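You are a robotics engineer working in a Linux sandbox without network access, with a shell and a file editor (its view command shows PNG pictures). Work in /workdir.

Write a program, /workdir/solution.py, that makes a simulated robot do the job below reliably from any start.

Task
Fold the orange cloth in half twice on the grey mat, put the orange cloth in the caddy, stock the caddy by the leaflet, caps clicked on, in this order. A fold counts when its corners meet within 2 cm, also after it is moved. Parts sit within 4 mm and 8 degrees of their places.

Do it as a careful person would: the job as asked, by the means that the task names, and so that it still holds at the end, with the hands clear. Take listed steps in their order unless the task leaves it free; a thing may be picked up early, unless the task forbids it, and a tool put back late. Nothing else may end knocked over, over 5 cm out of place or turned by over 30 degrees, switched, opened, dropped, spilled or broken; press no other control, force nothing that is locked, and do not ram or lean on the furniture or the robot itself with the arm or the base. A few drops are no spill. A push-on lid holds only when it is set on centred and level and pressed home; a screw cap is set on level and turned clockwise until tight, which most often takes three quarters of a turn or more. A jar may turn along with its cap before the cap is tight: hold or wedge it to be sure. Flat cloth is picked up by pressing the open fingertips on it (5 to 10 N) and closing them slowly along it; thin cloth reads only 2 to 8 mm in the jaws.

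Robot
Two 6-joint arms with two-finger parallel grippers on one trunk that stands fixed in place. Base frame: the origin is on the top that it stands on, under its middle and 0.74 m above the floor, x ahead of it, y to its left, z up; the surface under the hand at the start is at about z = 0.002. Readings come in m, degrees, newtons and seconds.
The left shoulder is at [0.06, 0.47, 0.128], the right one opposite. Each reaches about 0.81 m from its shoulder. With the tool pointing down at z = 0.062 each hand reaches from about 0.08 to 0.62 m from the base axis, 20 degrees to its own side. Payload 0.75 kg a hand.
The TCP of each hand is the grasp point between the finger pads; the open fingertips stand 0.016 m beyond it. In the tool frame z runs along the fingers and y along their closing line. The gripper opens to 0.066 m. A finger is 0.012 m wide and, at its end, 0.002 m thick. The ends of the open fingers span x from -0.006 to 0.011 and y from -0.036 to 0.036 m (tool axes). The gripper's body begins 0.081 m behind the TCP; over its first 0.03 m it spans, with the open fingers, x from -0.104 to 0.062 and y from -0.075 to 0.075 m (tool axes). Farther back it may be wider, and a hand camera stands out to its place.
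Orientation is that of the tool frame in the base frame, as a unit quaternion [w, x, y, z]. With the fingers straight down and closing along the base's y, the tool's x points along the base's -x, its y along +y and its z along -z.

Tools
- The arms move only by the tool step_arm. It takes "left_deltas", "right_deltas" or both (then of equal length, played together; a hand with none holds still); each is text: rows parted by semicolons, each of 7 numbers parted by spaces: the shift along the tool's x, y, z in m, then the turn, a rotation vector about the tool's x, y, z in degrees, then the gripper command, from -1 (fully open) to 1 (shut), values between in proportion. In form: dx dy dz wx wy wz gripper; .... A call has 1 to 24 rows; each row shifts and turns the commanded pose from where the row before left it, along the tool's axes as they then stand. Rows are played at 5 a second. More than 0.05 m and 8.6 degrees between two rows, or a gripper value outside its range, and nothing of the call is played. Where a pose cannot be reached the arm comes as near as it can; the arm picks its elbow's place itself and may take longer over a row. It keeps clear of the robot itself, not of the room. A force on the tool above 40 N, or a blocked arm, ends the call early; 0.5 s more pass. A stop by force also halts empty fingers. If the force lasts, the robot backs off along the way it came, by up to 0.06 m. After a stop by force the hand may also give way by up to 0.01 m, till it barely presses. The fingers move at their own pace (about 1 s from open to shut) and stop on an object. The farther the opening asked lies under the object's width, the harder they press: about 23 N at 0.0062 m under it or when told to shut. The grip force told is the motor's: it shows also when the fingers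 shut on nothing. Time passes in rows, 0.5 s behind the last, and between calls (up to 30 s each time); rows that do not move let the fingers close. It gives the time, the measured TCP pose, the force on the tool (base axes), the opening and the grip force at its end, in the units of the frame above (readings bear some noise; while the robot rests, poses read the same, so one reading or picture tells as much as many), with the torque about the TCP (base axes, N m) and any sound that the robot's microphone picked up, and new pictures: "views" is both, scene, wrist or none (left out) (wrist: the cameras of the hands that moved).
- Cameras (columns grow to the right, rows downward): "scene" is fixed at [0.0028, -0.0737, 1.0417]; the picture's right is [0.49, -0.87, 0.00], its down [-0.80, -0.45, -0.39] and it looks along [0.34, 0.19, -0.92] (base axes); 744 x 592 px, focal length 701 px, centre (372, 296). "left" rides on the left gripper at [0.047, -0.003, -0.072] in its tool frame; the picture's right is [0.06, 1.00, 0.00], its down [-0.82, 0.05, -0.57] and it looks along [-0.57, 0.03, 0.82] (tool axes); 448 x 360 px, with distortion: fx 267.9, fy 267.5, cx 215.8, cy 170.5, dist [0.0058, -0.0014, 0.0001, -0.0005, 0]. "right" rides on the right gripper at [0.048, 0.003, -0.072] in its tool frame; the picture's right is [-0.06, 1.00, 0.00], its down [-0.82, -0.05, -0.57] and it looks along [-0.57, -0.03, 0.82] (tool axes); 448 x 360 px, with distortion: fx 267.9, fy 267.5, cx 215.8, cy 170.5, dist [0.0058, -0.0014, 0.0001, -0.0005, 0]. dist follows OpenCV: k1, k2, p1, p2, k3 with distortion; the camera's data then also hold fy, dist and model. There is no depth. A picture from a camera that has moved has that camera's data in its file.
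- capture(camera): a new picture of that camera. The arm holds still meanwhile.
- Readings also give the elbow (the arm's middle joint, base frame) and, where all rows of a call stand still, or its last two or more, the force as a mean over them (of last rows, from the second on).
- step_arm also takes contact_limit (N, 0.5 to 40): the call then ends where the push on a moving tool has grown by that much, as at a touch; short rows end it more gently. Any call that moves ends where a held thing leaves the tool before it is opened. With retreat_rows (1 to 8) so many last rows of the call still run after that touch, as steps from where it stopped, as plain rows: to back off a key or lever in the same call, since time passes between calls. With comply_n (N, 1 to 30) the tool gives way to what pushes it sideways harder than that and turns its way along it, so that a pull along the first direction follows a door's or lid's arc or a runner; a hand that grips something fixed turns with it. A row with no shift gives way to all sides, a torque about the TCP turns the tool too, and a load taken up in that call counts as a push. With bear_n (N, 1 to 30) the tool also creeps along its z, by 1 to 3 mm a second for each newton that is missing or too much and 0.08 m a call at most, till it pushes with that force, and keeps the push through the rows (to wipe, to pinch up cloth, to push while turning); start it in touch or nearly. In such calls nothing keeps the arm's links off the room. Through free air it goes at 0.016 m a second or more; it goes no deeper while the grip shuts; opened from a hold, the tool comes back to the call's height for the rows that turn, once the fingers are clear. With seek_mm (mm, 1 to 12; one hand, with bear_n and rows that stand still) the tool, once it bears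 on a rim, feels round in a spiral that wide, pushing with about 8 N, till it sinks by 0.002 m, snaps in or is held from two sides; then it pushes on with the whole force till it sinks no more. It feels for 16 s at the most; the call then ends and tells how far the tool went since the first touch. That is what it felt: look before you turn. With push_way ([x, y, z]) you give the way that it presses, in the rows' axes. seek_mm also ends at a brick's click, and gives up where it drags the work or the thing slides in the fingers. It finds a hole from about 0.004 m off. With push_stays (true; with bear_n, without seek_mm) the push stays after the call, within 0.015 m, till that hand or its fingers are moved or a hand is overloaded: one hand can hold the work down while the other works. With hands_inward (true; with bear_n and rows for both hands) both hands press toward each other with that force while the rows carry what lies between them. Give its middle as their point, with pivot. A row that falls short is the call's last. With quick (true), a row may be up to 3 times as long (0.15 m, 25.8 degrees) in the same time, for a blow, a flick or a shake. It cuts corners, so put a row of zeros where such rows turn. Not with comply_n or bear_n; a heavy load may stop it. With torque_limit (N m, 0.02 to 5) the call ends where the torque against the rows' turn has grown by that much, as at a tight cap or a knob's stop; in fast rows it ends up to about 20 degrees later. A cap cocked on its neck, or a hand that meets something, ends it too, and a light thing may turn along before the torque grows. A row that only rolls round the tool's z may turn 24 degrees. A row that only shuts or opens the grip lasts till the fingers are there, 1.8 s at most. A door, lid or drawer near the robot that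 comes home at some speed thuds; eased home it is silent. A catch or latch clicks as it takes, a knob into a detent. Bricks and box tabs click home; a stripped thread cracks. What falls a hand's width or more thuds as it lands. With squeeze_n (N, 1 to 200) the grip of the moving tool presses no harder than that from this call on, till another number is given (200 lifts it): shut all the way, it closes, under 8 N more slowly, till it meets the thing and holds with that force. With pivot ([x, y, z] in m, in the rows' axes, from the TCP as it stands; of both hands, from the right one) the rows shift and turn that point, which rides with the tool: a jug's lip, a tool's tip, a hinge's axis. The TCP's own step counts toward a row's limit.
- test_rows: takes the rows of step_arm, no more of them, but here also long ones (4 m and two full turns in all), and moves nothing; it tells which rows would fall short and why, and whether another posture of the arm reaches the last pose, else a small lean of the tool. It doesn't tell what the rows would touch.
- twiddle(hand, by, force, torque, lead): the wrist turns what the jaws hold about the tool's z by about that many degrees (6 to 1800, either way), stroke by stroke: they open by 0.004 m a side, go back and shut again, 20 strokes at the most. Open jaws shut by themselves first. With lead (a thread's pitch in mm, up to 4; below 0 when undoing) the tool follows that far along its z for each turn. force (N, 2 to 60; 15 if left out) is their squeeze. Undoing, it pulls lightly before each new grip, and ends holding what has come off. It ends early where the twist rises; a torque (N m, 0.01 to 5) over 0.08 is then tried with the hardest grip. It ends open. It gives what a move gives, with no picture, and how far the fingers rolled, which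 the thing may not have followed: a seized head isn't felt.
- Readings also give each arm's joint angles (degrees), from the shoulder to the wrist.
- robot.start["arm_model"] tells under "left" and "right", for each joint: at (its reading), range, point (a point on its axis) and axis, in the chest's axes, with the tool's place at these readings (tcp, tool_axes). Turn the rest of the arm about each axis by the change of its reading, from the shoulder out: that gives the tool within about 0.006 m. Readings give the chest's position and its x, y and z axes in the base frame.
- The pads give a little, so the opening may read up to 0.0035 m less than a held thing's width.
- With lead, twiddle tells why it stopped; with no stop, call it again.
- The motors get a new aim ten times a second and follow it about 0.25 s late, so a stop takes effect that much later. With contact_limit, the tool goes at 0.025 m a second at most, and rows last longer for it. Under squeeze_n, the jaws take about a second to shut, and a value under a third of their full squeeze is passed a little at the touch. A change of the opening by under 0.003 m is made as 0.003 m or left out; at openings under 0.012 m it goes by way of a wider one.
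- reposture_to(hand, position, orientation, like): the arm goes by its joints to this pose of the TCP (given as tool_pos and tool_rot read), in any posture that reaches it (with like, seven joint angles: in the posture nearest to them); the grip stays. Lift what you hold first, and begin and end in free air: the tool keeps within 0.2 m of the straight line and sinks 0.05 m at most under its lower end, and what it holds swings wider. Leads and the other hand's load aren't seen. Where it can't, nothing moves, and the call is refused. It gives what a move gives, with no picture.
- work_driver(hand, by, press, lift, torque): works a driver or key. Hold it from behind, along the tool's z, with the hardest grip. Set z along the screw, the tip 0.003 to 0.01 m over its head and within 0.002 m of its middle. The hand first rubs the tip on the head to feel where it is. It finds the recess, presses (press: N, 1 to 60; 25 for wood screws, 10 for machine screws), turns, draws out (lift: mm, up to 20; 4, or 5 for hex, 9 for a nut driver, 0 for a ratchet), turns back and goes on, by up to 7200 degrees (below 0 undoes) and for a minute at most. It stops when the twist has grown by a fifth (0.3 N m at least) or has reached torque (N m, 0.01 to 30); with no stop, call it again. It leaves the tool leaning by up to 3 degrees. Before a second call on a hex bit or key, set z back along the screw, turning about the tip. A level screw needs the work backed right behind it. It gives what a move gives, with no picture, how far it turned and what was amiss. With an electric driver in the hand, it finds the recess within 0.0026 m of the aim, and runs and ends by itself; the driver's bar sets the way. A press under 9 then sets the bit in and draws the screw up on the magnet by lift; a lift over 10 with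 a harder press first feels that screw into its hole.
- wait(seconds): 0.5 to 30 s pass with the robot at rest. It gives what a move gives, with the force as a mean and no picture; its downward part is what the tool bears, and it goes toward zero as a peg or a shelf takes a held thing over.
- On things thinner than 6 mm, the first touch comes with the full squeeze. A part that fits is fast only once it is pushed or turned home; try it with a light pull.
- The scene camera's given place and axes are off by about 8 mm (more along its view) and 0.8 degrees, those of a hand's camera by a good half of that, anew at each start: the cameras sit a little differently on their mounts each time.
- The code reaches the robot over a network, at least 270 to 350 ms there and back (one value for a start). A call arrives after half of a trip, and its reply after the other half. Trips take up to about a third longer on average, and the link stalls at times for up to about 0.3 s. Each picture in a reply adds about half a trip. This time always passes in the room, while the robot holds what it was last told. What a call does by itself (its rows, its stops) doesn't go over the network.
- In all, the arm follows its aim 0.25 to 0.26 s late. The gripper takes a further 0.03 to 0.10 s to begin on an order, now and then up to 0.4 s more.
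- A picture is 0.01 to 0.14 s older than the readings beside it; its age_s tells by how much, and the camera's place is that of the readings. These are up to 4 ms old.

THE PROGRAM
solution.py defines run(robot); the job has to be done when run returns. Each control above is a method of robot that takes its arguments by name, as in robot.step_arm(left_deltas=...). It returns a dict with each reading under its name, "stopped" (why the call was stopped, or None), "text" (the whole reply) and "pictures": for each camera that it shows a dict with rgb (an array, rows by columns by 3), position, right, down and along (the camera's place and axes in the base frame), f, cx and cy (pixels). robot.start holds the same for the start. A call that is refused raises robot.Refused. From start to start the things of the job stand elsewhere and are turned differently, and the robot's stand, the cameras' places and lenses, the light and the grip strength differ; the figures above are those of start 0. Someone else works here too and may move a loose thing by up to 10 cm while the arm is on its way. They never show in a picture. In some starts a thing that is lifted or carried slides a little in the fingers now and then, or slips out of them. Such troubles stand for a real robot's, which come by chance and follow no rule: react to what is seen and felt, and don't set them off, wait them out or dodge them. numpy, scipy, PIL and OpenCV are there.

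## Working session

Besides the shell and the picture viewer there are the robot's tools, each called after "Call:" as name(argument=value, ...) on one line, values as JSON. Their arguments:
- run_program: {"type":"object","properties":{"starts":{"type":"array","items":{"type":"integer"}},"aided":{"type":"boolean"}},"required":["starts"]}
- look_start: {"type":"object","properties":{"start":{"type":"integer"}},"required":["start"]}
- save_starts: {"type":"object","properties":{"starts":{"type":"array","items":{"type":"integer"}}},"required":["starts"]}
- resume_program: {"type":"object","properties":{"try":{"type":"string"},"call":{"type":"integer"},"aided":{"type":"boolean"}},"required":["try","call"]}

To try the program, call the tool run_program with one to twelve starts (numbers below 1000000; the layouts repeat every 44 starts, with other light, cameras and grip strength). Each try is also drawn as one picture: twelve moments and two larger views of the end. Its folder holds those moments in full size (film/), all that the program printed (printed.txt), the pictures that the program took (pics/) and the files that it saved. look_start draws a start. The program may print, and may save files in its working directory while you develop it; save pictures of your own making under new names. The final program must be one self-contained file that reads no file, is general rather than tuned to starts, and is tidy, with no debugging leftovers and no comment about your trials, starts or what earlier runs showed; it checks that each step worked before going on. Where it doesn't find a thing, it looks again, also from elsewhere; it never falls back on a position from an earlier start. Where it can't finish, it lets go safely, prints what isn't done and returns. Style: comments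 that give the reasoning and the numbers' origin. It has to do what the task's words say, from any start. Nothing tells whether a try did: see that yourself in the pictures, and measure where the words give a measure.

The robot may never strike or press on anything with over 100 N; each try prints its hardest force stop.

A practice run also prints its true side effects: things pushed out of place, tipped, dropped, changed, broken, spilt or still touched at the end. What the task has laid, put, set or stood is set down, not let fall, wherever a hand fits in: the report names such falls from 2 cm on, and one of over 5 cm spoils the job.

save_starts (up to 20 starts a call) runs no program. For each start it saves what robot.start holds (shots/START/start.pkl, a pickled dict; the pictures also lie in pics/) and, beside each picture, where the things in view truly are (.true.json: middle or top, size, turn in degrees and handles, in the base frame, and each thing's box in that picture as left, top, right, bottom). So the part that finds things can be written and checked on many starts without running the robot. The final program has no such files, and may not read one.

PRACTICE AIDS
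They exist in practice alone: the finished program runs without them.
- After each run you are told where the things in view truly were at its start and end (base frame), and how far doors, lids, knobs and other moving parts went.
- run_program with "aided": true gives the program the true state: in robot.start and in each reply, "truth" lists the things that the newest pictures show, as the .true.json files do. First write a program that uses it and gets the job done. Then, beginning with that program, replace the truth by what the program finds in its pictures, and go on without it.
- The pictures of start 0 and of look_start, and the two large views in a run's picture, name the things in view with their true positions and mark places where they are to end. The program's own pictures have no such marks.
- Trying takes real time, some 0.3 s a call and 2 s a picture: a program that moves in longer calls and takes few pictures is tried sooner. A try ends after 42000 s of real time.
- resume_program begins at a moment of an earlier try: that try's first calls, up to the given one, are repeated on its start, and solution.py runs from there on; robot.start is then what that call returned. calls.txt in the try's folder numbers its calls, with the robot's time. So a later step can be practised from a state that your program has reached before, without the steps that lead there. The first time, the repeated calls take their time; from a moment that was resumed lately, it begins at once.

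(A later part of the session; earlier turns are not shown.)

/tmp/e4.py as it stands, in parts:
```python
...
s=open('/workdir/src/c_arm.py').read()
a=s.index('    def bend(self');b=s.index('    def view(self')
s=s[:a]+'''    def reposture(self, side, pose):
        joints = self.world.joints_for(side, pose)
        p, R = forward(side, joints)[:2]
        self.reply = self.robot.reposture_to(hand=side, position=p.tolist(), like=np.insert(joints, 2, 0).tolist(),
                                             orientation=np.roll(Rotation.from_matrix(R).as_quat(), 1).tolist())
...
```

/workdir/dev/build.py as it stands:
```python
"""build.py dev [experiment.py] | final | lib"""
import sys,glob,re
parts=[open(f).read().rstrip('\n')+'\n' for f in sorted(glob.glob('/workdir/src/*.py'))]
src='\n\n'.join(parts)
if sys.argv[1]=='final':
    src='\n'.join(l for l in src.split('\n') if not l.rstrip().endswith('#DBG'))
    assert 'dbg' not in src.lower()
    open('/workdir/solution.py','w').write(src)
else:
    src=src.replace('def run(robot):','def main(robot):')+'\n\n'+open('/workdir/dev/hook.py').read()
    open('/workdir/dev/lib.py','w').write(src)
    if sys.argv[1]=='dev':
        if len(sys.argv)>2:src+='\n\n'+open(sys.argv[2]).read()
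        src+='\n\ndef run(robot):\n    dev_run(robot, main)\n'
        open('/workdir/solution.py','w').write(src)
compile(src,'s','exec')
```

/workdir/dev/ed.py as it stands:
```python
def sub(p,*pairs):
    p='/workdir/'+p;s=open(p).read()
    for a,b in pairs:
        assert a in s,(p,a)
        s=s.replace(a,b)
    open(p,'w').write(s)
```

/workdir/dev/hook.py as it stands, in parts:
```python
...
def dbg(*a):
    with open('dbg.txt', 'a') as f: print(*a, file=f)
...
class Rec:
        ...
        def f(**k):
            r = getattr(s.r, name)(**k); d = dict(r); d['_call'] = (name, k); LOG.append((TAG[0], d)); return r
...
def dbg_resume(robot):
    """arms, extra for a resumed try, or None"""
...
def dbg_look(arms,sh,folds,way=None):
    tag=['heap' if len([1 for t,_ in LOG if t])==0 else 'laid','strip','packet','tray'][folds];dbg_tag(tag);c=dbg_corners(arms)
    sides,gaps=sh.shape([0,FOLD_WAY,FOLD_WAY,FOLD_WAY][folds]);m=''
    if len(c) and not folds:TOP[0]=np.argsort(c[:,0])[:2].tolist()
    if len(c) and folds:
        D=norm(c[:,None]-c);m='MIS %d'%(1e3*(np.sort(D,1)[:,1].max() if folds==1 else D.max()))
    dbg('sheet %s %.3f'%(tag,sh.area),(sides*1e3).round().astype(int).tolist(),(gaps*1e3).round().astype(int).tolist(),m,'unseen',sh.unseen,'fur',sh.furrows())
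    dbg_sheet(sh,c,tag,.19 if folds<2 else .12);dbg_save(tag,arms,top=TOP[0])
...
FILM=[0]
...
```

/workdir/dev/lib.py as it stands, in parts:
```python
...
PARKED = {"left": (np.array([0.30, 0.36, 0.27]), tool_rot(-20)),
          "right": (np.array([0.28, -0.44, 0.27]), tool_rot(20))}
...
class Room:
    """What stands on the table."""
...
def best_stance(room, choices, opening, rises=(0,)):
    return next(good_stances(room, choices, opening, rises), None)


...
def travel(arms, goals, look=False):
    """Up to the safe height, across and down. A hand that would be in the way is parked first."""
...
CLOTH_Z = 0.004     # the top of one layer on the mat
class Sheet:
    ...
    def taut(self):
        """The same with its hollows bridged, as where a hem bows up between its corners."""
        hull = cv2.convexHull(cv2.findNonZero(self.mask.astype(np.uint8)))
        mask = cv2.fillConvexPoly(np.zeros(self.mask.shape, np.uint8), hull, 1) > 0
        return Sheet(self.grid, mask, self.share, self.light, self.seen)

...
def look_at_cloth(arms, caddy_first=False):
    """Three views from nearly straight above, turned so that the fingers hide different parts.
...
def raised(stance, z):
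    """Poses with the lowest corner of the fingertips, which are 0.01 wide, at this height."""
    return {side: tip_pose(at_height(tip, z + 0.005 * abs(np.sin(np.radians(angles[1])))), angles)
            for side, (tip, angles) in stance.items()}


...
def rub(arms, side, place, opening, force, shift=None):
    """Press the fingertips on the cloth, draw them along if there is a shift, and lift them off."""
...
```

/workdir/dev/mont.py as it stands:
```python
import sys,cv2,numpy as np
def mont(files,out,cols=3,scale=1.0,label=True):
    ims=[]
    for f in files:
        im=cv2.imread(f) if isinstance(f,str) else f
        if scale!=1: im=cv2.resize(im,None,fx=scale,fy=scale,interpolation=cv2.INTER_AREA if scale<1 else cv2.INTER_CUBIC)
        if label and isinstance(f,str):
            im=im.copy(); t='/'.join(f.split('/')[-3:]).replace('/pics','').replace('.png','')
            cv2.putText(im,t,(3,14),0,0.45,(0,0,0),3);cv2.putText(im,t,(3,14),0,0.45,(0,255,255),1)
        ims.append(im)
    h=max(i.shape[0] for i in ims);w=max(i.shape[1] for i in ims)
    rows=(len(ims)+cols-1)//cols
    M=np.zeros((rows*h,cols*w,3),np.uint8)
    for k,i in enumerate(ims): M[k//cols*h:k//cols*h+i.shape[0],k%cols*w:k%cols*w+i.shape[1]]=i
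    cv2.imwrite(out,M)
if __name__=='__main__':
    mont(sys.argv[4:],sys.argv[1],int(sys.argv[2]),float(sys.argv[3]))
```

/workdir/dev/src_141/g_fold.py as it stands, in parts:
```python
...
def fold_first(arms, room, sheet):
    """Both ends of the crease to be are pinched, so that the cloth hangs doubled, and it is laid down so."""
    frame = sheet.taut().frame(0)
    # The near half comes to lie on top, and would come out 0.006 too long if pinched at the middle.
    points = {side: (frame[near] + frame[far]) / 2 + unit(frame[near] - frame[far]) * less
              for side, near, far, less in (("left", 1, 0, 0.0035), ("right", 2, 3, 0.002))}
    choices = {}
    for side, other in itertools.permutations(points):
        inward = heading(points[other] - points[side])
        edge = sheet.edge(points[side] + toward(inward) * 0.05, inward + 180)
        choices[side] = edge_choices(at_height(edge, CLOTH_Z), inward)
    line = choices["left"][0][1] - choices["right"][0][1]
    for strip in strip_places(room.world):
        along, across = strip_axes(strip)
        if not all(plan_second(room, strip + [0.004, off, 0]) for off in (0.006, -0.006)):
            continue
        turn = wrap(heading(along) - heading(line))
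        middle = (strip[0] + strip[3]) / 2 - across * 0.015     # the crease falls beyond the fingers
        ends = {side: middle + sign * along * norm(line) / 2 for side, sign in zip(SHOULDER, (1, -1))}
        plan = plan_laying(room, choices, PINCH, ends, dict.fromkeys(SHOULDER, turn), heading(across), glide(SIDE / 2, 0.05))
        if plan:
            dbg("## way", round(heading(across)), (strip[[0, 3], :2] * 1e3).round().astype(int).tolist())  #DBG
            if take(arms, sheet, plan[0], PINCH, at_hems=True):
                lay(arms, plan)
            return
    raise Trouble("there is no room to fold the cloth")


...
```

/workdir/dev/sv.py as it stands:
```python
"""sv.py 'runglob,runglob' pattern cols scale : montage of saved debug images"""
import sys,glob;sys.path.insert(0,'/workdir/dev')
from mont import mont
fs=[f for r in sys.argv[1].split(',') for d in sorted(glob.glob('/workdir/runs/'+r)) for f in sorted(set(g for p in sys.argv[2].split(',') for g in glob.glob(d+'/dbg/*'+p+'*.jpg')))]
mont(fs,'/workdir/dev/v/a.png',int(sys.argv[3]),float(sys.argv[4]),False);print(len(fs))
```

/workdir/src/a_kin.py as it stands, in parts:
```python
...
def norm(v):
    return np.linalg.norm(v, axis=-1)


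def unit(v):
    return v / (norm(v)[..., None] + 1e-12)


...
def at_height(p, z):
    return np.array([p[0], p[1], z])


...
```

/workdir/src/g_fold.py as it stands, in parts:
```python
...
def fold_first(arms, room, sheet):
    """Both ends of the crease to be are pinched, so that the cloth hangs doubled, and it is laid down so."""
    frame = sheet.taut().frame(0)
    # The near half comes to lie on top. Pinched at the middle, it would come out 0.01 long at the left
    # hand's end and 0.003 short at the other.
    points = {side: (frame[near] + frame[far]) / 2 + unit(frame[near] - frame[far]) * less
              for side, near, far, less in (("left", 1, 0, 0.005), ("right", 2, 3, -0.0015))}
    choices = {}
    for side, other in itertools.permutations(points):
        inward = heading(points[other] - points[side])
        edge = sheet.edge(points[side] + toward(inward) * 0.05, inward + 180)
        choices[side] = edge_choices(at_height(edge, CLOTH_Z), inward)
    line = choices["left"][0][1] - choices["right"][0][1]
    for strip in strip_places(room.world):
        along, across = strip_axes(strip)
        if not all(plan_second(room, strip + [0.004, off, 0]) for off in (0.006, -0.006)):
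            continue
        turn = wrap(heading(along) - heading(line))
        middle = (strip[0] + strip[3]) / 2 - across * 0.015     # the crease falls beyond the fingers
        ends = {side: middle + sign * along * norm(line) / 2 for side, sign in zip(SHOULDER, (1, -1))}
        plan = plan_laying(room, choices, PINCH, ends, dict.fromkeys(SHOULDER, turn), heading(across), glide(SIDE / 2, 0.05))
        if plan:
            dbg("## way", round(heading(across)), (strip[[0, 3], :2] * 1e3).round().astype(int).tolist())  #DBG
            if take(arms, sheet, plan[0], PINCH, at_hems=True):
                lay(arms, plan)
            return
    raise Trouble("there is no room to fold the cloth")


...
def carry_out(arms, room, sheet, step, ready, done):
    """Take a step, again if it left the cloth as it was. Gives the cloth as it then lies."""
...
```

```bash
cd /workdir; cat > dev/t36.py <<'EOF'
"""corner heights when flat against the strip's offsets"""
import glob,sys,ast,numpy as np,re
rows=[]
for d in sorted(sum((glob.glob('runs/%s*'%a) for a in sys.argv[1:]),[])):
    try:T=open(d+'/dbg.txt').read().split('\n')
    except Exception:continue
    c=flat=None;way=''
    for m in T:
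        if m.startswith('## pair'):way=m.split()[2][-1]
        if m.startswith('cloth'):c=np.array(ast.literal_eval(m[m.index('[['):m.index(']]')+2]))
        if m.startswith('sheet laid') and c is not None:flat=c;g=re.findall(r'\[[^\]]*\]',m)[1]
        if m.startswith('sheet strip') and flat is not None and .48<float(m.split()[2])<.6:
            o=np.argsort(flat[:,0]);up=sorted(o[:2],key=lambda k:flat[k,1]);lo=sorted(o[2:],key=lambda k:flat[k,1])
            u=np.array([-.07,-1,0]);v=np.array([1,-.07,0]);f=lambda a:(int(a@u),int(a@v))
            rows.append((f(c[up[0]]-c[lo[0]]),d[5:].replace('start',''),way,'z',flat[[lo[0],up[0]],2],c[[lo[0],up[0]],2],'far',f(c[up[1]]-c[lo[1]]),flat[[lo[1],up[1]],2],c[[lo[1],up[1]],2],g.replace(' ',''),re.findall(r'\[[^\]]*\]',m)[0].replace(' ','')));flat=None
for r in sorted(rows,key=lambda r:-np.hypot(max(r[0][0],0),min(r[0][1],0))):print(*r)
EOF
python dev/t36.py 14 15 16 17 | tr -s ' ' | awk '{print}' | head -70
```

```text
(277, -18) 148_105 f z [3 3] [3 1] far (273, 16) [ 3 16] [6 4] [3,1,1,4] [145,301,137,286]
(276, -6) 145_105 f z [3 3] [3 6] far (275, 11) [ 3 13] [6 3] [2,1,0,5] [142,286,150,278]
(276, -5) 148_105 f z [3 3] [4 1] far (274, 14) [6 3] [ 3 11] [9,1,1,1] [132,296,147,289]
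(275, -11) 147_105 f z [3 3] [3 7] far (275, 2) [ 3 15] [4 1] [2,0,5,5] [135,291,146,280]
(274, -5) 148_105 b z [1 1] [3 2] far (270, -6) [6 3] [3 9] [7,3,1,1] [141,285,145,286]
(-1, -28) 171_110 f z [1 1] [7 4] far (-23, -13) [4 3] [5 3] [2,3,7,1] [147,297,139,280]
(5, -25) 170_70 f z [5 3] [3 3] far (-23, -18) [6 4] [6 3] [1,0,1,5] [153,301,137,279]
(14, -16) 170_27 f z [3 3] [10 7] far (-14, -16) [4 3] [3 3] [3,1,0,6] [136,299,148,282]
(19, -6) 170_72 f z [3 9] [3 8] far (3, -7) [3 4] [14 18] [6,0,1,3] [142,288,150,280]
(6, -16) 170_64 b z [4 5] [3 6] far (-17, -1) [ 3 11] [11 13] [3,2,3,1] [144,286,137,280]
(3, -16) 152_97 f z [3 7] [ 6 10] far (-3, -2) [ 3 10] [ 4 12] [4,1,5,2] [142,284,147,283]
(4, -14) 145_98 b z [3 3] [5 4] far (0, -2) [3 3] [3 4] [3,1,7,0] [140,285,147,283]
(13, -5) 170_94 f z [9 6] [ 3 13] far (-22, -9) [4 5] [10 10] [2,1,1,9] [148,292,136,279]
(7, -11) 170_108 f z [3 3] [3 3] far (-12, -10) [10 3] [4 5] [0,1,8,5] [137,291,148,278]
(8, -9) 170_58 f z [15 3] [3 4] far (1, -18) [11 3] [19 20] [8,0,2,5] [136,292,146,279]
(12, 10) 147_100 f z [3 6] [7 8] far (2, 3) [10 3] [3 4] [4,5,1,8] [135,285,149,283]
(10, -6) 145_89 f z [3 8] [ 3 10] far (0, -2) [3 3] [3 7] [4,0,1,5] [140,285,147,281]
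(10, -6) 171_113 f z [ 4 11] [ 3 13] far (17, -10) [4 3] [11 11] [4,1,0,3] [139,286,150,283]
(10, -5) 170_31 b z [3 3] [4 3] far (-2, -5) [3 6] [8 8] [4,0,1,1] [140,286,148,283]
(0, -11) 145_90 f z [4 3] [3 5] far (3, -2) [4 3] [10 13] [5,1,4,0] [139,283,146,281]
(11, 2) 170_105 b z [3 5] [ 8 11] far (-3, 2) [7 3] [3 5] [0,3,1,4] [140,285,146,285]
(11, 8) 171_112 b z [3 2] [9 9] far (-1, 3) [5 4] [3 6] [0,3,2,6] [142,282,144,287]
(11, 0) 171_72 f z [3 3] [8 3] far (3, -1) [14 3] [3 8] [1,1,2,7] [142,284,149,282]
(10, -3) 148_90 b z [11 3] [3 3] far (-2, -1) [3 3] [8 8] [2,4,2,3] [140,284,146,280]
(8, -6) 145_97 b z [3 3] [6 4] far (-7, 0) [4 3] [3 5] [2,5,2,1] [141,287,146,279]
(0, -10) 148_97 f z [6 3] [4 5] far (0, -4) [3 3] [3 4] [5,0,7,1] [141,284,148,282]
(0, -10) 157_58 f z [3 3] [3 5] far (3, 0) [10 3] [ 3 11] [2,0,6,2] [139,284,141,280]
(10, 3) 171_94 f z [3 7] [12 18] far (3, 3) [ 3 10] [16 23] [8,0,0,5] [141,284,146,281]
(9, 9) 147_94 f z [6 4] [ 3 12] far (23, 1) [3 3] [16 16] [3,2,1,4] [133,288,150,282]
(9, 2) 171_105 b z [3 3] [8 8] far (-1, 5) [7 7] [3 9] [1,3,1,3] [140,283,147,285]
(7, -1) 157_108 f z [6 3] [3 3] far (9, 1) [6 3] [3 4] [0,1,2,1] [143,283,148,280]
(7, 4) 145_101 f z [3 8] [3 8] far (0, 4) [10 3] [3 5] [1,2,1,3] [137,285,145,282]
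(7, 1) 145_95 b z [3 9] [10 14] far (4, 6) [6 3] [3 5] [0,3,1,2] [144,288,145,284]
(3, -6) 145_102 f z [4 3] [6 4] far (6, -1) [10 3] [4 9] [3,1,5,8] [142,286,145,279]
(1, -6) 148_98 b z [4 8] [ 3 11] far (-1, -1) [3 3] [3 4] [2,2,7,0] [141,286,146,280]
(6, 0) 145_143 b z [3 4] [4 5] far (-2, 5) [7 3] [3 6] [1,4,1,3] [142,283,147,286]
(6, 1) 157_64 b z [3 4] [3 5] far (19, -4) [3 7] [9 6] [3,2,1,3] [140,282,145,284]
(5, -1) 157_67 f z [14 3] [3 3] far (1, -2) [5 3] [3 4] [3,1,3,4] [142,284,149,285]
(5, 0) 147_143 b z [ 5 12] [ 4 14] far (-1, 2) [7 4] [3 7] [0,1,0,2] [141,284,145,285]
(2, -4) 147_102 f z [3 3] [3 3] far (6, 0) [11 3] [ 3 14] [2,1,7,2] [142,286,144,281]
(4, 0) 145_92 b z [3 4] [6 6] far (-2, 3) [3 6] [3 8] [1,1,1,3] [140,281,145,285]
(4, 0) 147_101 f z [3 7] [ 6 11] far (1, 5) [6 3] [8 9] [2,6,2,3] [141,282,146,282]
(3, -1) 171_111 f z [3 3] [5 4] far (4, 0) [5 3] [3 3] [3,3,0,4] [144,283,146,284]
(-12, -2) 169_71 f z [4 3] [14 5] far (-19, 0) [4 3] [4 6] [4,1,0,5] [147,285,155,275]
(-13, -1) 169_105 b z [3 3] [8 6] far (-27, 0) [6 7] [3 9] [1,1,1,4] [156,281,152,279]
(-20, -1) 169_72 f z [4 3] [9 5] far (-22, -1) [15 3] [3 9] [0,1,1,3] [154,284,149,280]
(-19, 6) 169_58 f z [13 3] [3 8] far (-14, -6) [10 3] [17 9] [6,0,2,6] [150,286,149,281]
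(-25, 0) 169_64 f z [4 3] [3 5] far (-21, 0) [7 3] [8 5] [0,0,6,0] [151,281,152,283]
(-16, 7) 169_70 b z [3 3] [9 5] far (-25, 2) [8 3] [3 6] [2,2,1,7] [152,281,157,284]
(-18, 4) 169_73 b z [3 7] [11 11] far (-16, 8) [7 4] [3 7] [1,4,2,3] [149,281,154,284]
(-23, 4) 169_94 f z [6 5] [3 8] far (-21, 4) [12 8] [ 4 15] [0,1,0,0] [150,284,155,284]
(-5, 6) 171_114 b z [3 3] [6 6] far (0, 10) [7 8] [ 3 10] [1,1,5,2] [144,289,134,284]
```

```bash
cd /workdir; grep -n "less\|0.003" dev/src_163/g_fold.py | head -5; cat > dev/t37.py <<'EOF'
"""the flat cloth's left far corner, by how it then lay in the strip"""
import glob,sys,ast,numpy as np,re,cv2
rows=[]
for d in sorted(sum((glob.glob('runs/%s*'%a) for a in sys.argv[1:]),[])):
    try:T=open(d+'/dbg.txt').read().split('\n')
    except Exception:continue
    c=flat=None;way='';n=0;fs=sorted(glob.glob(d+'/dbg/*S_laid*')+glob.glob(d+'/dbg/*S_heap*'));k=-1
    for m in T:
        if m.startswith('## pair'):way+=m.split()[2][-1];n=-1
        if m.startswith('cloth'):c=np.array(ast.literal_eval(m[m.index('[['):m.index(']]')+2]))
        if m.startswith(('sheet laid','sheet heap')) and c is not None:flat=c;n+=1;k+=1
        if m.startswith('sheet strip') and flat is not None and .48<float(m.split()[2])<.6:
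            o=np.argsort(flat[:,0]);up=sorted(o[:2],key=lambda k:flat[k,1]);lo=sorted(o[2:],key=lambda k:flat[k,1])
            u=np.array([-.07,-1,0]);v=np.array([1,-.07,0]);f=lambda a:(int(a@u),int(a@v));off=f(c[up[1]]-c[lo[1]])
            if abs(off[0])<60 and k<len(fs):rows.append((int(c[lo[1],2]),off,d[5:].replace('start',''),way,n,int(flat[lo[1],2]),fs[k],int(np.linalg.norm(flat[lo[1]]-flat[up[1]]))))
            flat=None
rows.sort(reverse=True);ims=[]
print('; '.join('%d %s %s%d z%d L%d'%(r[0],r[1],r[3],r[4],r[5],r[7]) for r in rows))
for r in rows[:32]:
    im=cv2.resize(cv2.imread(r[6])[40:220,40:220],(200,200),interpolation=cv2.INTER_CUBIC);cv2.putText(im,'%s z%d %s'%(r[2],r[0],r[1]),(2,12),0,.45,(0,255,255),1);ims.append(im)
cv2.imwrite('dev/v/a.png',np.vstack([np.hstack(ims[k:k+8]) for k in range(0,32,8)]))
EOF
python dev/t37.py 14 15 16 17
```

```text
111:    for way, less in sorted(itertools.product((84, 78, 90, 72, 96), np.arange(0, 0.06, 0.008)),
117:        yield frame + [ahead, left - less, MAT_TOP]
124:    points = {side: (frame[near] + frame[far]) / 2 + unit(frame[near] - frame[far]) * less
125:              for side, near, far, less in (("left", 1, 0, 0.0035), ("right", 2, 3, 0.002))}
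180:        poses = (tip_pose(tip, (heading(-along), ahead - less, -tilt)) for less, tilt in tilts)
19 (1, -18) f1 z11 L272; 17 (-14, -6) f1 z10 L272; 16 (23, 1) bf1 z3 L269; 16 (3, 3) bfbbf1 z3 L266; 14 (3, -7) fbf1 z3 L273; 11 (17, -10) bf3 z4 L275; 11 (-17, -1) bbb1 z3 L274; 10 (3, -2) f2 z4 L273; 10 (-22, -9) bf2 z4 L274; 9 (19, -4) bfb2 z3 L271; 8 (1, 5) bf1 z6 L265; 8 (-2, -1) fb1 z3 L275; 8 (-2, -5) fbb2 z3 L275; 8 (-21, 0) f2 z7 L278; 6 (-23, -18) bf3 z6 L277; 5 (-23, -13) f2 z4 L275; 4 (6, -1) f1 z10 L274; 4 (-3, -2) fbf2 z3 L273; 4 (-12, -10) f1 z10 L276; 4 (-19, 0) f1 z4 L274; 4 (-21, 4) bf3 z12 L272; 3 (9, 1) f3 z6 L278; 3 (6, 0) f3 z11 L273; 3 (4, 6) b2 z6 L276; 3 (4, 0) f1 z5 L275; 3 (3, 0) f3 z10 L274; 3 (3, -1) f1 z14 L273; 3 (2, 3) bf2 z10 L265; 3 (1, -2) f1 z5 L274; 3 (0, 10) b1 z7 L277; 3 (0, 4) bbf1 z10 L273; 3 (0, -2) fb2 z3 L276; 3 (0, -2) f1 z3 L275; 3 (0, -4) ff1 z3 L275; 3 (-1, 5) b2 z7 L276; 3 (-1, 3) b2 z5 L278; 3 (-1, 2) b2 z7 L278; 3 (-1, -1) fb1 z3 L276; 3 (-2, 5) b2 z7 L275; 3 (-2, 3) b1 z3 L275; 3 (-3, 2) b2 z7 L277; 3 (-7, 0) ffb1 z4 L274; 3 (-14, -16) f1 z4 L275; 3 (-16, 8) b2 z7 L275; 3 (-22, -1) f1 z15 L270; 3 (-25, 2) b3 z8 L274; 3 (-27, 0) b2 z6 L277
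```

View /workdir/dev/v/a.png

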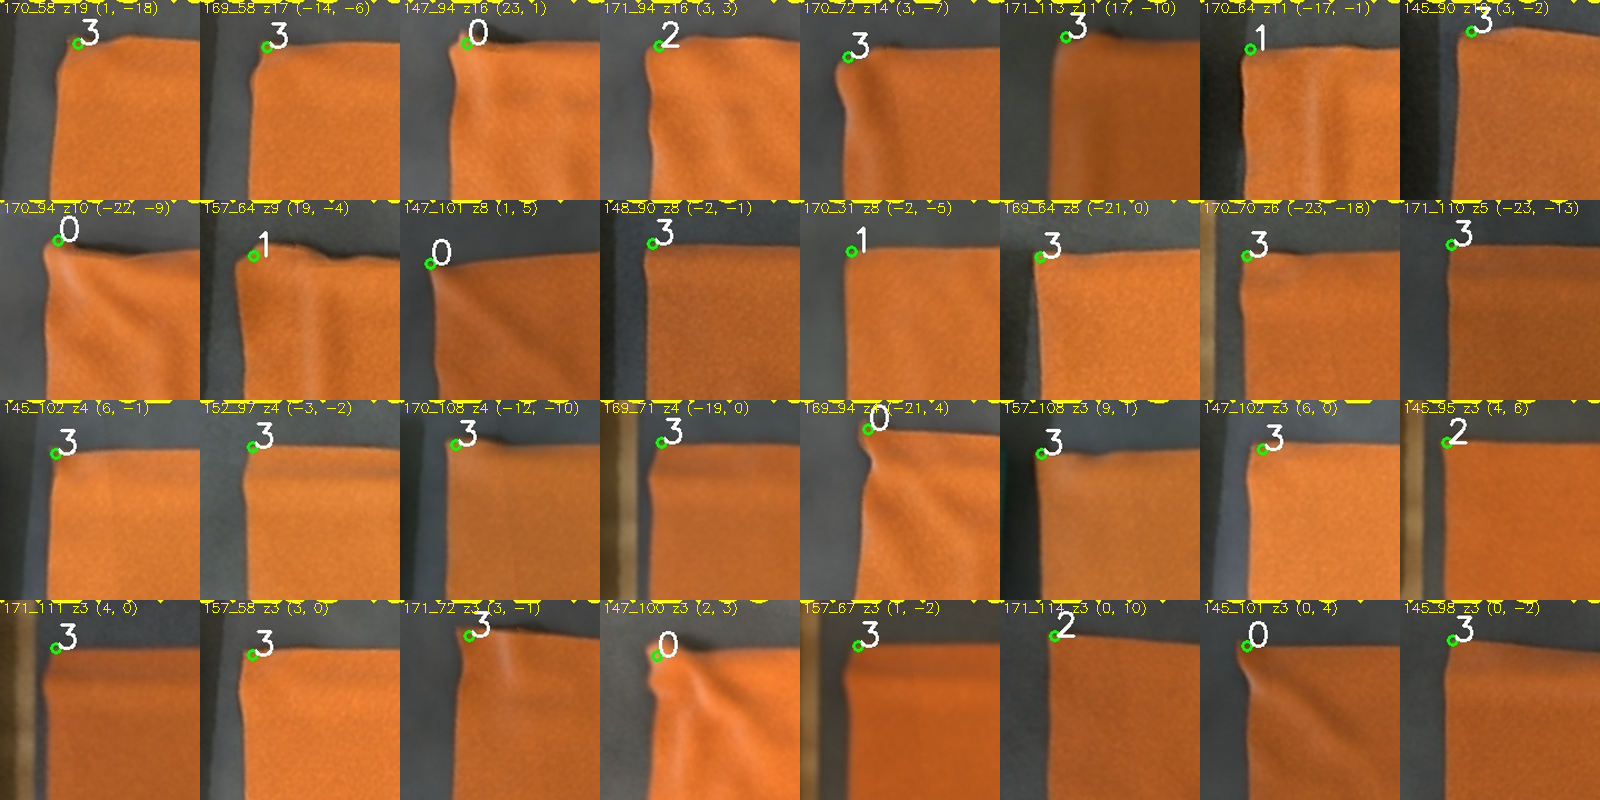

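```bash
cd /workdir; cat > /tmp/e.py <<'EOF'
import sys;sys.path.insert(0,'dev')
from ed import sub
sub('src/g_fold.py',
('''    # The near half comes to lie on top. Pinched at the middle, it would come out 0.01 long at the left
    # hand's end and 0.003 short at the other.
''','''    # The near half comes to lie on top, and would come out 0.006 too long if pinched at the middle.
'''),
('''unit(frame[near] - frame[far]) * less
              for side, near, far, less in (("left", 1, 0, 0.005), ("right", 2, 3, -0.0015))}''','''unit(frame[near] - frame[far]) * 0.003
              for side, near, far in (("left", 1, 0), ("right", 2, 3))}'''))
EOF
python /tmp/e.py; cat > dev/x66.py <<'EOF'
def iron(arms,room,sheet):
    frame=sheet.taut().frame(0);a,b=unit(frame[3]-frame[0]),unit(frame[1]-frame[0])
    st=best_stance(room,{'left':[(0,at_height(frame[0]+(a+b)*.016,CLOTH_Z),(yaw,0,0)) for yaw in range(0,360,15)]},.012,(0,.05))
    travel(arms,{'right':PARKED['right'],**raised(st,.05)})
    for i,j in((.026,.026),(.01,.026),(.026,.01),(.01,.01)):
        rub(arms,'left',(frame[0]+a*i+b*j,st['left'][1]),.012,8)
def main(robot):
    arms,_=dbg_resume(robot);room=Room(arms.world)
    sheet=look_at_cloth(arms);dbg_look(arms,sheet,0)
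    iron(arms,room,sheet)
    sheet=look_at_cloth(arms);dbg_look(arms,sheet,0);FILM[0]=1
    sheet = carry_out(arms, room, sheet, fold_first, is_flat, lambda s:.45<s.area<.62)
EOF
python dev/build.py dev dev/x66.py; for r in 171_start113 171_start94 170_start72 170_start58; do ls runs/$r/state_laid* | sed 's/.*_//; s/.pkl//' | sort -n | tr '\n' ' '; echo; done
```

```text
27 51 81 93 103 115 
28 48 53 59 79 98 119 141 151 
28 50 73 95 107 
28 50 60 
```

Call:
resume_program(try="171_start113", call=115, aided=true)

```text
start 113: the program ran to its end; ended at 372 s after 3 calls; force stops 0; side effects: none; picture: runs/172_start113/film.png
truly, at the start (base frame, m): orange cloth middle [0.418, -0.052, 0.017], its own corners [[0.307, -0.046, 0.003], [0.373, -0.082, 0.003], [0.486, -0.145, 0.004], [0.466, 0.082, 0.005]], 41% lying open; grey mat top [0.375, -0.045, 0.002], turned -90.0 degrees; caddy top [0.446, 0.3, 0.004], turned -90.0 degrees; white spray bottle middle [0.458, 0.503, 0.048], turned 125.0 degrees; red air blower middle [0.074, 0.16, 0.059], turned -31.0 degrees; yellow swab tube middle [0.352, 0.542, 0.039], turned 156.0 degrees; green putty pot middle [0.241, 0.322, 0.022], turned -38.0 degrees; blue bottle cap middle [0.445, 0.437, 0.015], turned -36.0 degrees; black tube cap middle [0.378, 0.453, 0.009], turned -106.0 degrees; green pot lid middle [0.241, 0.423, 0.008], turned -31.0 degrees; teal cleaning caddy middle [0.415, 0.3, 0.017], turned -90.0 degrees; leaflet middle [0.644, 0.385, 0.133], turned -90.0 degrees; yellow data lead middle [0.33, -0.353, 0.002]; red data lead middle [0.233, -0.353, 0.002]; blue data lead middle [0.427, -0.353, 0.002]
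truly, at the end (base frame, m): orange cloth middle [0.332, -0.115, 0.003], its own corners [[0.2, 0.029, 0.003], [0.188, -0.246, 0.011], [0.462, -0.26, 0.004], [0.475, 0.011, 0.004]], 100% lying open; grey mat top [0.375, -0.045, 0.002], turned -90.0 degrees; caddy top [0.446, 0.3, 0.004], turned -90.0 degrees; white spray bottle middle [0.458, 0.503, 0.048], turned 125.0 degrees; red air blower middle [0.074, 0.16, 0.059], turned -31.0 degrees; yellow swab tube middle [0.352, 0.542, 0.039], turned 156.0 degrees; green putty pot middle [0.241, 0.322, 0.022], turned -38.0 degrees; blue bottle cap middle [0.445, 0.437, 0.015], turned -36.0 degrees; black tube cap middle [0.378, 0.453, 0.009], turned -106.0 degrees; green pot lid middle [0.241, 0.423, 0.008], turned -31.0 degrees; teal cleaning caddy middle [0.415, 0.3, 0.017], turned -90.0 degrees; yellow data lead middle [0.33, -0.353, 0.002]; red data lead middle [0.233, -0.353, 0.002]; blue data lead middle [0.427, -0.353, 0.002]; leaflet middle [0.644, 0.385, 0.133], turned -90.0 degrees; yellow data plug middle [0.306, -0.445, 0.004], turned 90.0 degrees
AttributeError: 'NoneType' object has no attribute 'items'
```

Call:
resume_program(try="170_start72", call=107, aided=true)

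```text
start 72: the program ran to its end; ended at 356 s after 3 calls; force stops 0; side effects: none; picture: runs/173_start72/film.png
truly, at the start (base frame, m): orange cloth middle [0.42, -0.222, 0.02], its own corners [[0.317, -0.196, 0.006], [0.374, -0.253, 0.003], [0.51, -0.303, 0.005], [0.471, -0.116, 0.014]], 29% lying open; grey mat top [0.375, -0.145, 0.002], turned -90.0 degrees; caddy top [0.446, 0.2, 0.004], turned -90.0 degrees; white spray bottle middle [0.082, 0.113, 0.048], turned -115.0 degrees; red air blower middle [0.221, 0.18, 0.059], turned 69.0 degrees; yellow swab tube middle [0.444, 0.399, 0.039], turned 101.0 degrees; green putty pot middle [0.145, 0.134, 0.022], turned 16.0 degrees; blue bottle cap middle [0.386, 0.37, 0.015], turned -39.0 degrees; black tube cap middle [0.158, 0.359, 0.009], turned -80.0 degrees; green pot lid middle [0.115, 0.269, 0.008], turned 134.0 degrees; teal cleaning caddy middle [0.415, 0.2, 0.017], turned -90.0 degrees; leaflet middle [0.644, 0.285, 0.133], turned -90.0 degrees
truly, at the end (base frame, m): orange cloth middle [0.343, -0.128, 0.004], its own corners [[0.481, -0.263, 0.003], [0.21, -0.268, 0.009], [0.202, 0.009, 0.004], [0.475, 0.009, 0.003]], 99% lying open; grey mat top [0.375, -0.145, 0.002], turned -90.0 degrees; caddy top [0.446, 0.2, 0.004], turned -90.0 degrees; white spray bottle middle [0.082, 0.113, 0.048], turned -115.0 degrees; red air blower middle [0.221, 0.18, 0.059], turned 69.0 degrees; yellow swab tube middle [0.444, 0.399, 0.039], turned 101.0 degrees; green putty pot middle [0.145, 0.134, 0.022], turned 16.0 degrees; blue bottle cap middle [0.386, 0.37, 0.015], turned -39.0 degrees; black tube cap middle [0.158, 0.359, 0.009], turned -80.0 degrees; green pot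 lid middle [0.115, 0.269, 0.008], turned 134.0 degrees; teal cleaning caddy middle [0.415, 0.2, 0.017], turned -90.0 degrees; leaflet middle [0.644, 0.285, 0.133], turned -90.0 degrees; yellow data lead middle [0.33, -0.453, 0.002]; red data lead middle [0.233, -0.453, 0.002]; blue data lead middle [0.427, -0.453, 0.002]
AttributeError: 'NoneType' object has no attribute 'items'
```

```bash
cd /workdir; grep -h "^cloth\|^leg\|^sheet" runs/17[23]*/dbg.txt | cut -c1-125; python dev/sv.py '172*,173*' S_ 9 .3
```

```text
cloth [[204, 28, 3], [192, -248, 11], [466, -261, 4], [479, 10, 4]] 1.0 0.011 sides [276 275 274 271] diag [390 385]
sheet laid 1.025 [279, 280, 280, 282] [4, 1, 1, 3]  unseen 0 fur 0
cloth [[483, -264, 3], [212, -269, 9], [204, 8, 4], [477, 8, 3]] 0.99 0.012 sides [272 271 277 273] diag [390 383]
sheet laid 1.014 [280, 280, 274, 280] [6, 0, 1, 4]  unseen 0 fur 9
2
```

View /workdir/dev/v/a.png

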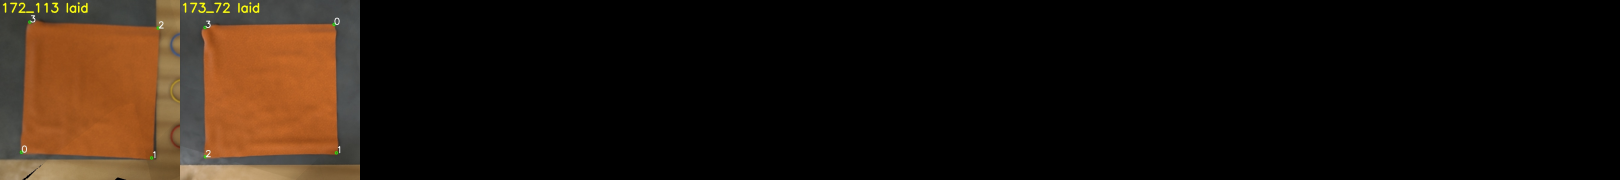

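```bash
cd /workdir; sed -i 's/(yaw,0,0)) for yaw in range(0,360,15)\]/(yaw,l,0)) for yaw in range(0,360,15) for l in LEANS]/' dev/x66.py; python dev/build.py dev dev/x66.py; grep -n "def good_stances" -A42 src/d_room.py
```

```text
136:def good_stances(room, choices, opening, rises=(0,)):
137-    """For one hand or two that leave each other room: {side: (fingertip place, angles)}, best first.
138-
139-    There is one for each way round that the wrists can be rolled.
140-    """
141-    each = [[(cost, place, wrist_roll(side, place) > 0)
142-             for cost, *place in stances(room, side, options, opening, rises, most=60)]
143-            for side, options in choices.items()]
144-    given = set()
145-    for together in sorted(itertools.product(*each), key=lambda pair: sum(choice[0] for choice in pair)):
146-        _, places, rolls = zip(*together)
147-        poses = {side: tip_pose(*place) for side, place in zip(choices, places)}
148-        if rolls not in given and (len(poses) == 1 or hands_gap(poses) > 0.02):
149-            given.add(rolls)
150-            yield dict(zip(choices, places))
151-
152-
153-def best_stance(room, choices, opening, rises=(0,)):
154-    return next(good_stances(room, choices, opening, rises), None)
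155-
156-
157-def drawn_in(side, pose, elbow):
158-    """The pose, or one nearer to the shoulder that leaves the elbow bent to this angle."""
159-    p, R = pose
160-    while inverse(side, p, R)[2] < elbow:
161-        p = p + 0.003 * unit(at_height(SHOULDER[side] - p, 0))
162-    return p, R
163-
164-
165-def aloft(side, pose):
166-    """The pose lifted to the safe height. That must neither overstretch the arm nor roll the wrist past its end."""
167-    p, R = drawn_in(side, (at_height(pose[0], max(pose[0][2], SAFE_Z)), pose[1]), 42)
168-    before, after = inverse(side, *pose)[5], inverse(side, p, R)[5]
169-    roll = before + wrap(after - before)
170-    return p, R @ rot_z(np.clip(roll, -168, 168) - roll)
171-
172-
173-def travel(arms, goals, look=False):
174-    """Up to the safe height, across and down. A hand that would be in the way is parked first."""
175-    def routes(ends):
176-        return {side: [aloft(side, arms.pose(side)), aloft(side, end), end] for side, end in ends.items()}
177-
178-    def roomy(ends):
```

Call:
resume_program(try="170_start72", call=107, aided=true)

```text
start 72: the program ran to its end; ended at 480 s after 59 calls; force stops 0; side effects: none; picture: runs/174_start72/film.png
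truly, at the start (base frame, m): orange cloth middle [0.42, -0.222, 0.02], its own corners [[0.317, -0.196, 0.006], [0.374, -0.253, 0.003], [0.51, -0.303, 0.005], [0.471, -0.116, 0.014]], 29% lying open; grey mat top [0.375, -0.145, 0.002], turned -90.0 degrees; caddy top [0.446, 0.2, 0.004], turned -90.0 degrees; white spray bottle middle [0.082, 0.113, 0.048], turned -115.0 degrees; red air blower middle [0.221, 0.18, 0.059], turned 69.0 degrees; yellow swab tube middle [0.444, 0.399, 0.039], turned 101.0 degrees; green putty pot middle [0.145, 0.134, 0.022], turned 16.0 degrees; blue bottle cap middle [0.386, 0.37, 0.015], turned -39.0 degrees; black tube cap middle [0.158, 0.359, 0.009], turned -80.0 degrees; green pot lid middle [0.115, 0.269, 0.008], turned 134.0 degrees; teal cleaning caddy middle [0.415, 0.2, 0.017], turned -90.0 degrees; leaflet middle [0.644, 0.285, 0.133], turned -90.0 degrees
truly, at the end (base frame, m): orange cloth middle [0.35, -0.043, 0.005], its own corners [[0.486, -0.108, 0.003], [0.482, -0.119, 0.01], [0.207, -0.098, 0.014], [0.211, -0.097, 0.011]], 50% lying open; grey mat top [0.375, -0.145, 0.002], turned -90.0 degrees; caddy top [0.446, 0.2, 0.004], turned -90.0 degrees; white spray bottle middle [0.082, 0.113, 0.048], turned -115.0 degrees; red air blower middle [0.221, 0.18, 0.059], turned 69.0 degrees; yellow swab tube middle [0.444, 0.399, 0.039], turned 101.0 degrees; green putty pot middle [0.145, 0.134, 0.022], turned 16.0 degrees; blue bottle cap middle [0.386, 0.37, 0.015], turned -39.0 degrees; black tube cap middle [0.158, 0.359, 0.009], turned -80.0 degrees; green pot lid middle [0.115, 0.269, 0.008], turned 134.0 degrees; teal cleaning caddy middle [0.415, 0.2, 0.017], turned -90.0 degrees; leaflet middle [0.644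, 0.285, 0.133], turned -90.0 degrees; yellow data lead middle [0.33, -0.453, 0.002]; red data lead middle [0.233, -0.453, 0.002]; blue data lead middle [0.427, -0.453, 0.002]
```

Call:
resume_program(try="171_start113", call=115, aided=true)

```text
start 113: the program ran to its end; ended at 499 s after 60 calls; force stops 0; side effects: none; picture: runs/175_start113/film.png
truly, at the start (base frame, m): orange cloth middle [0.418, -0.052, 0.017], its own corners [[0.307, -0.046, 0.003], [0.373, -0.082, 0.003], [0.486, -0.145, 0.004], [0.466, 0.082, 0.005]], 41% lying open; grey mat top [0.375, -0.045, 0.002], turned -90.0 degrees; caddy top [0.446, 0.3, 0.004], turned -90.0 degrees; white spray bottle middle [0.458, 0.503, 0.048], turned 125.0 degrees; red air blower middle [0.074, 0.16, 0.059], turned -31.0 degrees; yellow swab tube middle [0.352, 0.542, 0.039], turned 156.0 degrees; green putty pot middle [0.241, 0.322, 0.022], turned -38.0 degrees; blue bottle cap middle [0.445, 0.437, 0.015], turned -36.0 degrees; black tube cap middle [0.378, 0.453, 0.009], turned -106.0 degrees; green pot lid middle [0.241, 0.423, 0.008], turned -31.0 degrees; teal cleaning caddy middle [0.415, 0.3, 0.017], turned -90.0 degrees; leaflet middle [0.644, 0.385, 0.133], turned -90.0 degrees; yellow data lead middle [0.33, -0.353, 0.002]; red data lead middle [0.233, -0.353, 0.002]; blue data lead middle [0.427, -0.353, 0.002]
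truly, at the end (base frame, m): orange cloth middle [0.348, -0.042, 0.005], its own corners [[0.205, -0.096, 0.011], [0.479, -0.117, 0.01], [0.485, -0.109, 0.003], [0.208, -0.098, 0.007]], 51% lying open; grey mat top [0.375, -0.045, 0.002], turned -90.0 degrees; caddy top [0.446, 0.3, 0.004], turned -90.0 degrees; white spray bottle middle [0.458, 0.503, 0.048], turned 125.0 degrees; red air blower middle [0.074, 0.16, 0.059], turned -31.0 degrees; yellow swab tube middle [0.352, 0.542, 0.039], turned 156.0 degrees; green putty pot middle [0.241, 0.322, 0.022], turned -38.0 degrees; blue bottle cap middle [0.445, 0.437, 0.015], turned -36.0 degrees; black tube cap middle [0.378, 0.453, 0.009], turned -106.0 degrees; green pot lid middle [0.241, 0.423, 0.008], turned -31.0 degrees; teal cleaning caddy middle [0.415, 0.3, 0.017], turned -90.0 degrees; yellow data lead middle [0.33, -0.353, 0.002]; red data lead middle [0.233, -0.353, 0.002]; blue data lead middle [0.427, -0.353, 0.002]; leaflet middle [0.644, 0.385, 0.133], turned -90.0 degrees; yellow data plug middle [0.306, -0.445, 0.004], turned 90.0 degrees
```

```bash
cd /workdir; grep -h "^cloth\|^leg\|^sheet" runs/17[45]*/dbg.txt | cut -c1-125; python dev/sv.py '174*,175*' S_ 9 .3
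```

```text
cloth [[483, -264, 3], [212, -269, 9], [204, 8, 4], [477, 8, 3]] 0.99 0.012 sides [272 271 277 273] diag [390 383]
sheet laid 1.014 [281, 280, 274, 280] [6, 0, 1, 3]  unseen 0 fur 18
cloth [[483, -264, 3], [212, -269, 9], [205, 8, 3], [482, 6, 3]] 1.0 0.009 sides [270 271 277 277] diag [389 385]
sheet laid 1.013 [281, 280, 273, 279] [5, 2, 1, 3]  unseen 0 fur 0
leg 1 [[339, -266, 32], [331, -266, 29], [335, 5, 25], [356, 5, 28]] [[342, 1, 153], [342, -258, 155]]
leg 2 [[473, -187, 34], [471, -195, 30], [198, -166, 30], [202, -158, 24]] [[209, -157, 153], [464, -187, 157]]
leg 3 [[478, -142, 3], [476, -154, 3], [204, -143, 3], [205, -121, 9]] [[216, -84, 103], [470, -112, 106]]
leg 4 [[482, -118, 3], [480, -128, 10], [204, -107, 14], [209, -105, 11]] [[225, 17, 27], [481, -11, 25]]
leg 5 [[486, -108, 3], [482, -119, 10], [207, -98, 13], [211, -97, 11]] [[227, 28, 12], [482, 3, 13]]
cloth [[488, -109, 3], [484, -120, 10], [209, -99, 14], [213, -98, 11]] 0.5 0.016 sides [275  14 276   5] diag [279 272]
sheet strip 0.527 [140, 284, 143, 283] [3, 4, 2, 0] MIS 13 unseen 0 fur 43
cloth [[204, 28, 3], [192, -248, 11], [466, -261, 4], [479, 10, 4]] 1.0 0.011 sides [276 275 274 271] diag [390 385]
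sheet laid 1.025 [279, 279, 280, 282] [4, 1, 0, 3]  unseen 0 fur 0
cloth [[206, 29, 3], [193, -248, 11], [466, -262, 4], [482, 11, 5]] 1.0 0.011 sides [277 276 274 273] diag [390 387]
sheet laid 1.024 [280, 281, 280, 280] [1, 2, 0, 3]  unseen 0 fur 0
leg 1 [[333, 22, 28], [314, -251, 31], [322, -254, 30], [343, 19, 30]] [[337, 13, 157], [323, -246, 156]]
leg 2 [[196, -165, 30], [470, -188, 33], [474, -181, 32], [200, -164, 22]] [[209, -157, 154], [465, -188, 157]]
leg 3 [[201, -125, 5], [470, -144, 7], [477, -141, 3], [202, -130, 3]] [[215, -85, 105], [470, -112, 106]]
leg 4 [[202, -105, 10], [476, -126, 9], [482, -119, 3], [206, -106, 6]] [[227, 17, 29], [480, -12, 27]]
leg 5 [[205, -96, 11], [479, -117, 10], [485, -109, 3], [208, -98, 7]] [[229, 29, 15], [483, 2, 13]]
cloth [[209, -98, 11], [483, -118, 10], [489, -110, 3], [212, -99, 7]] 0.51 0.016 sides [  5 275  12 277] diag [280 272]
sheet strip 0.537 [141, 287, 149, 281] [0, 5, 8, 0] MIS 12 unseen 0 fur 0
16
```

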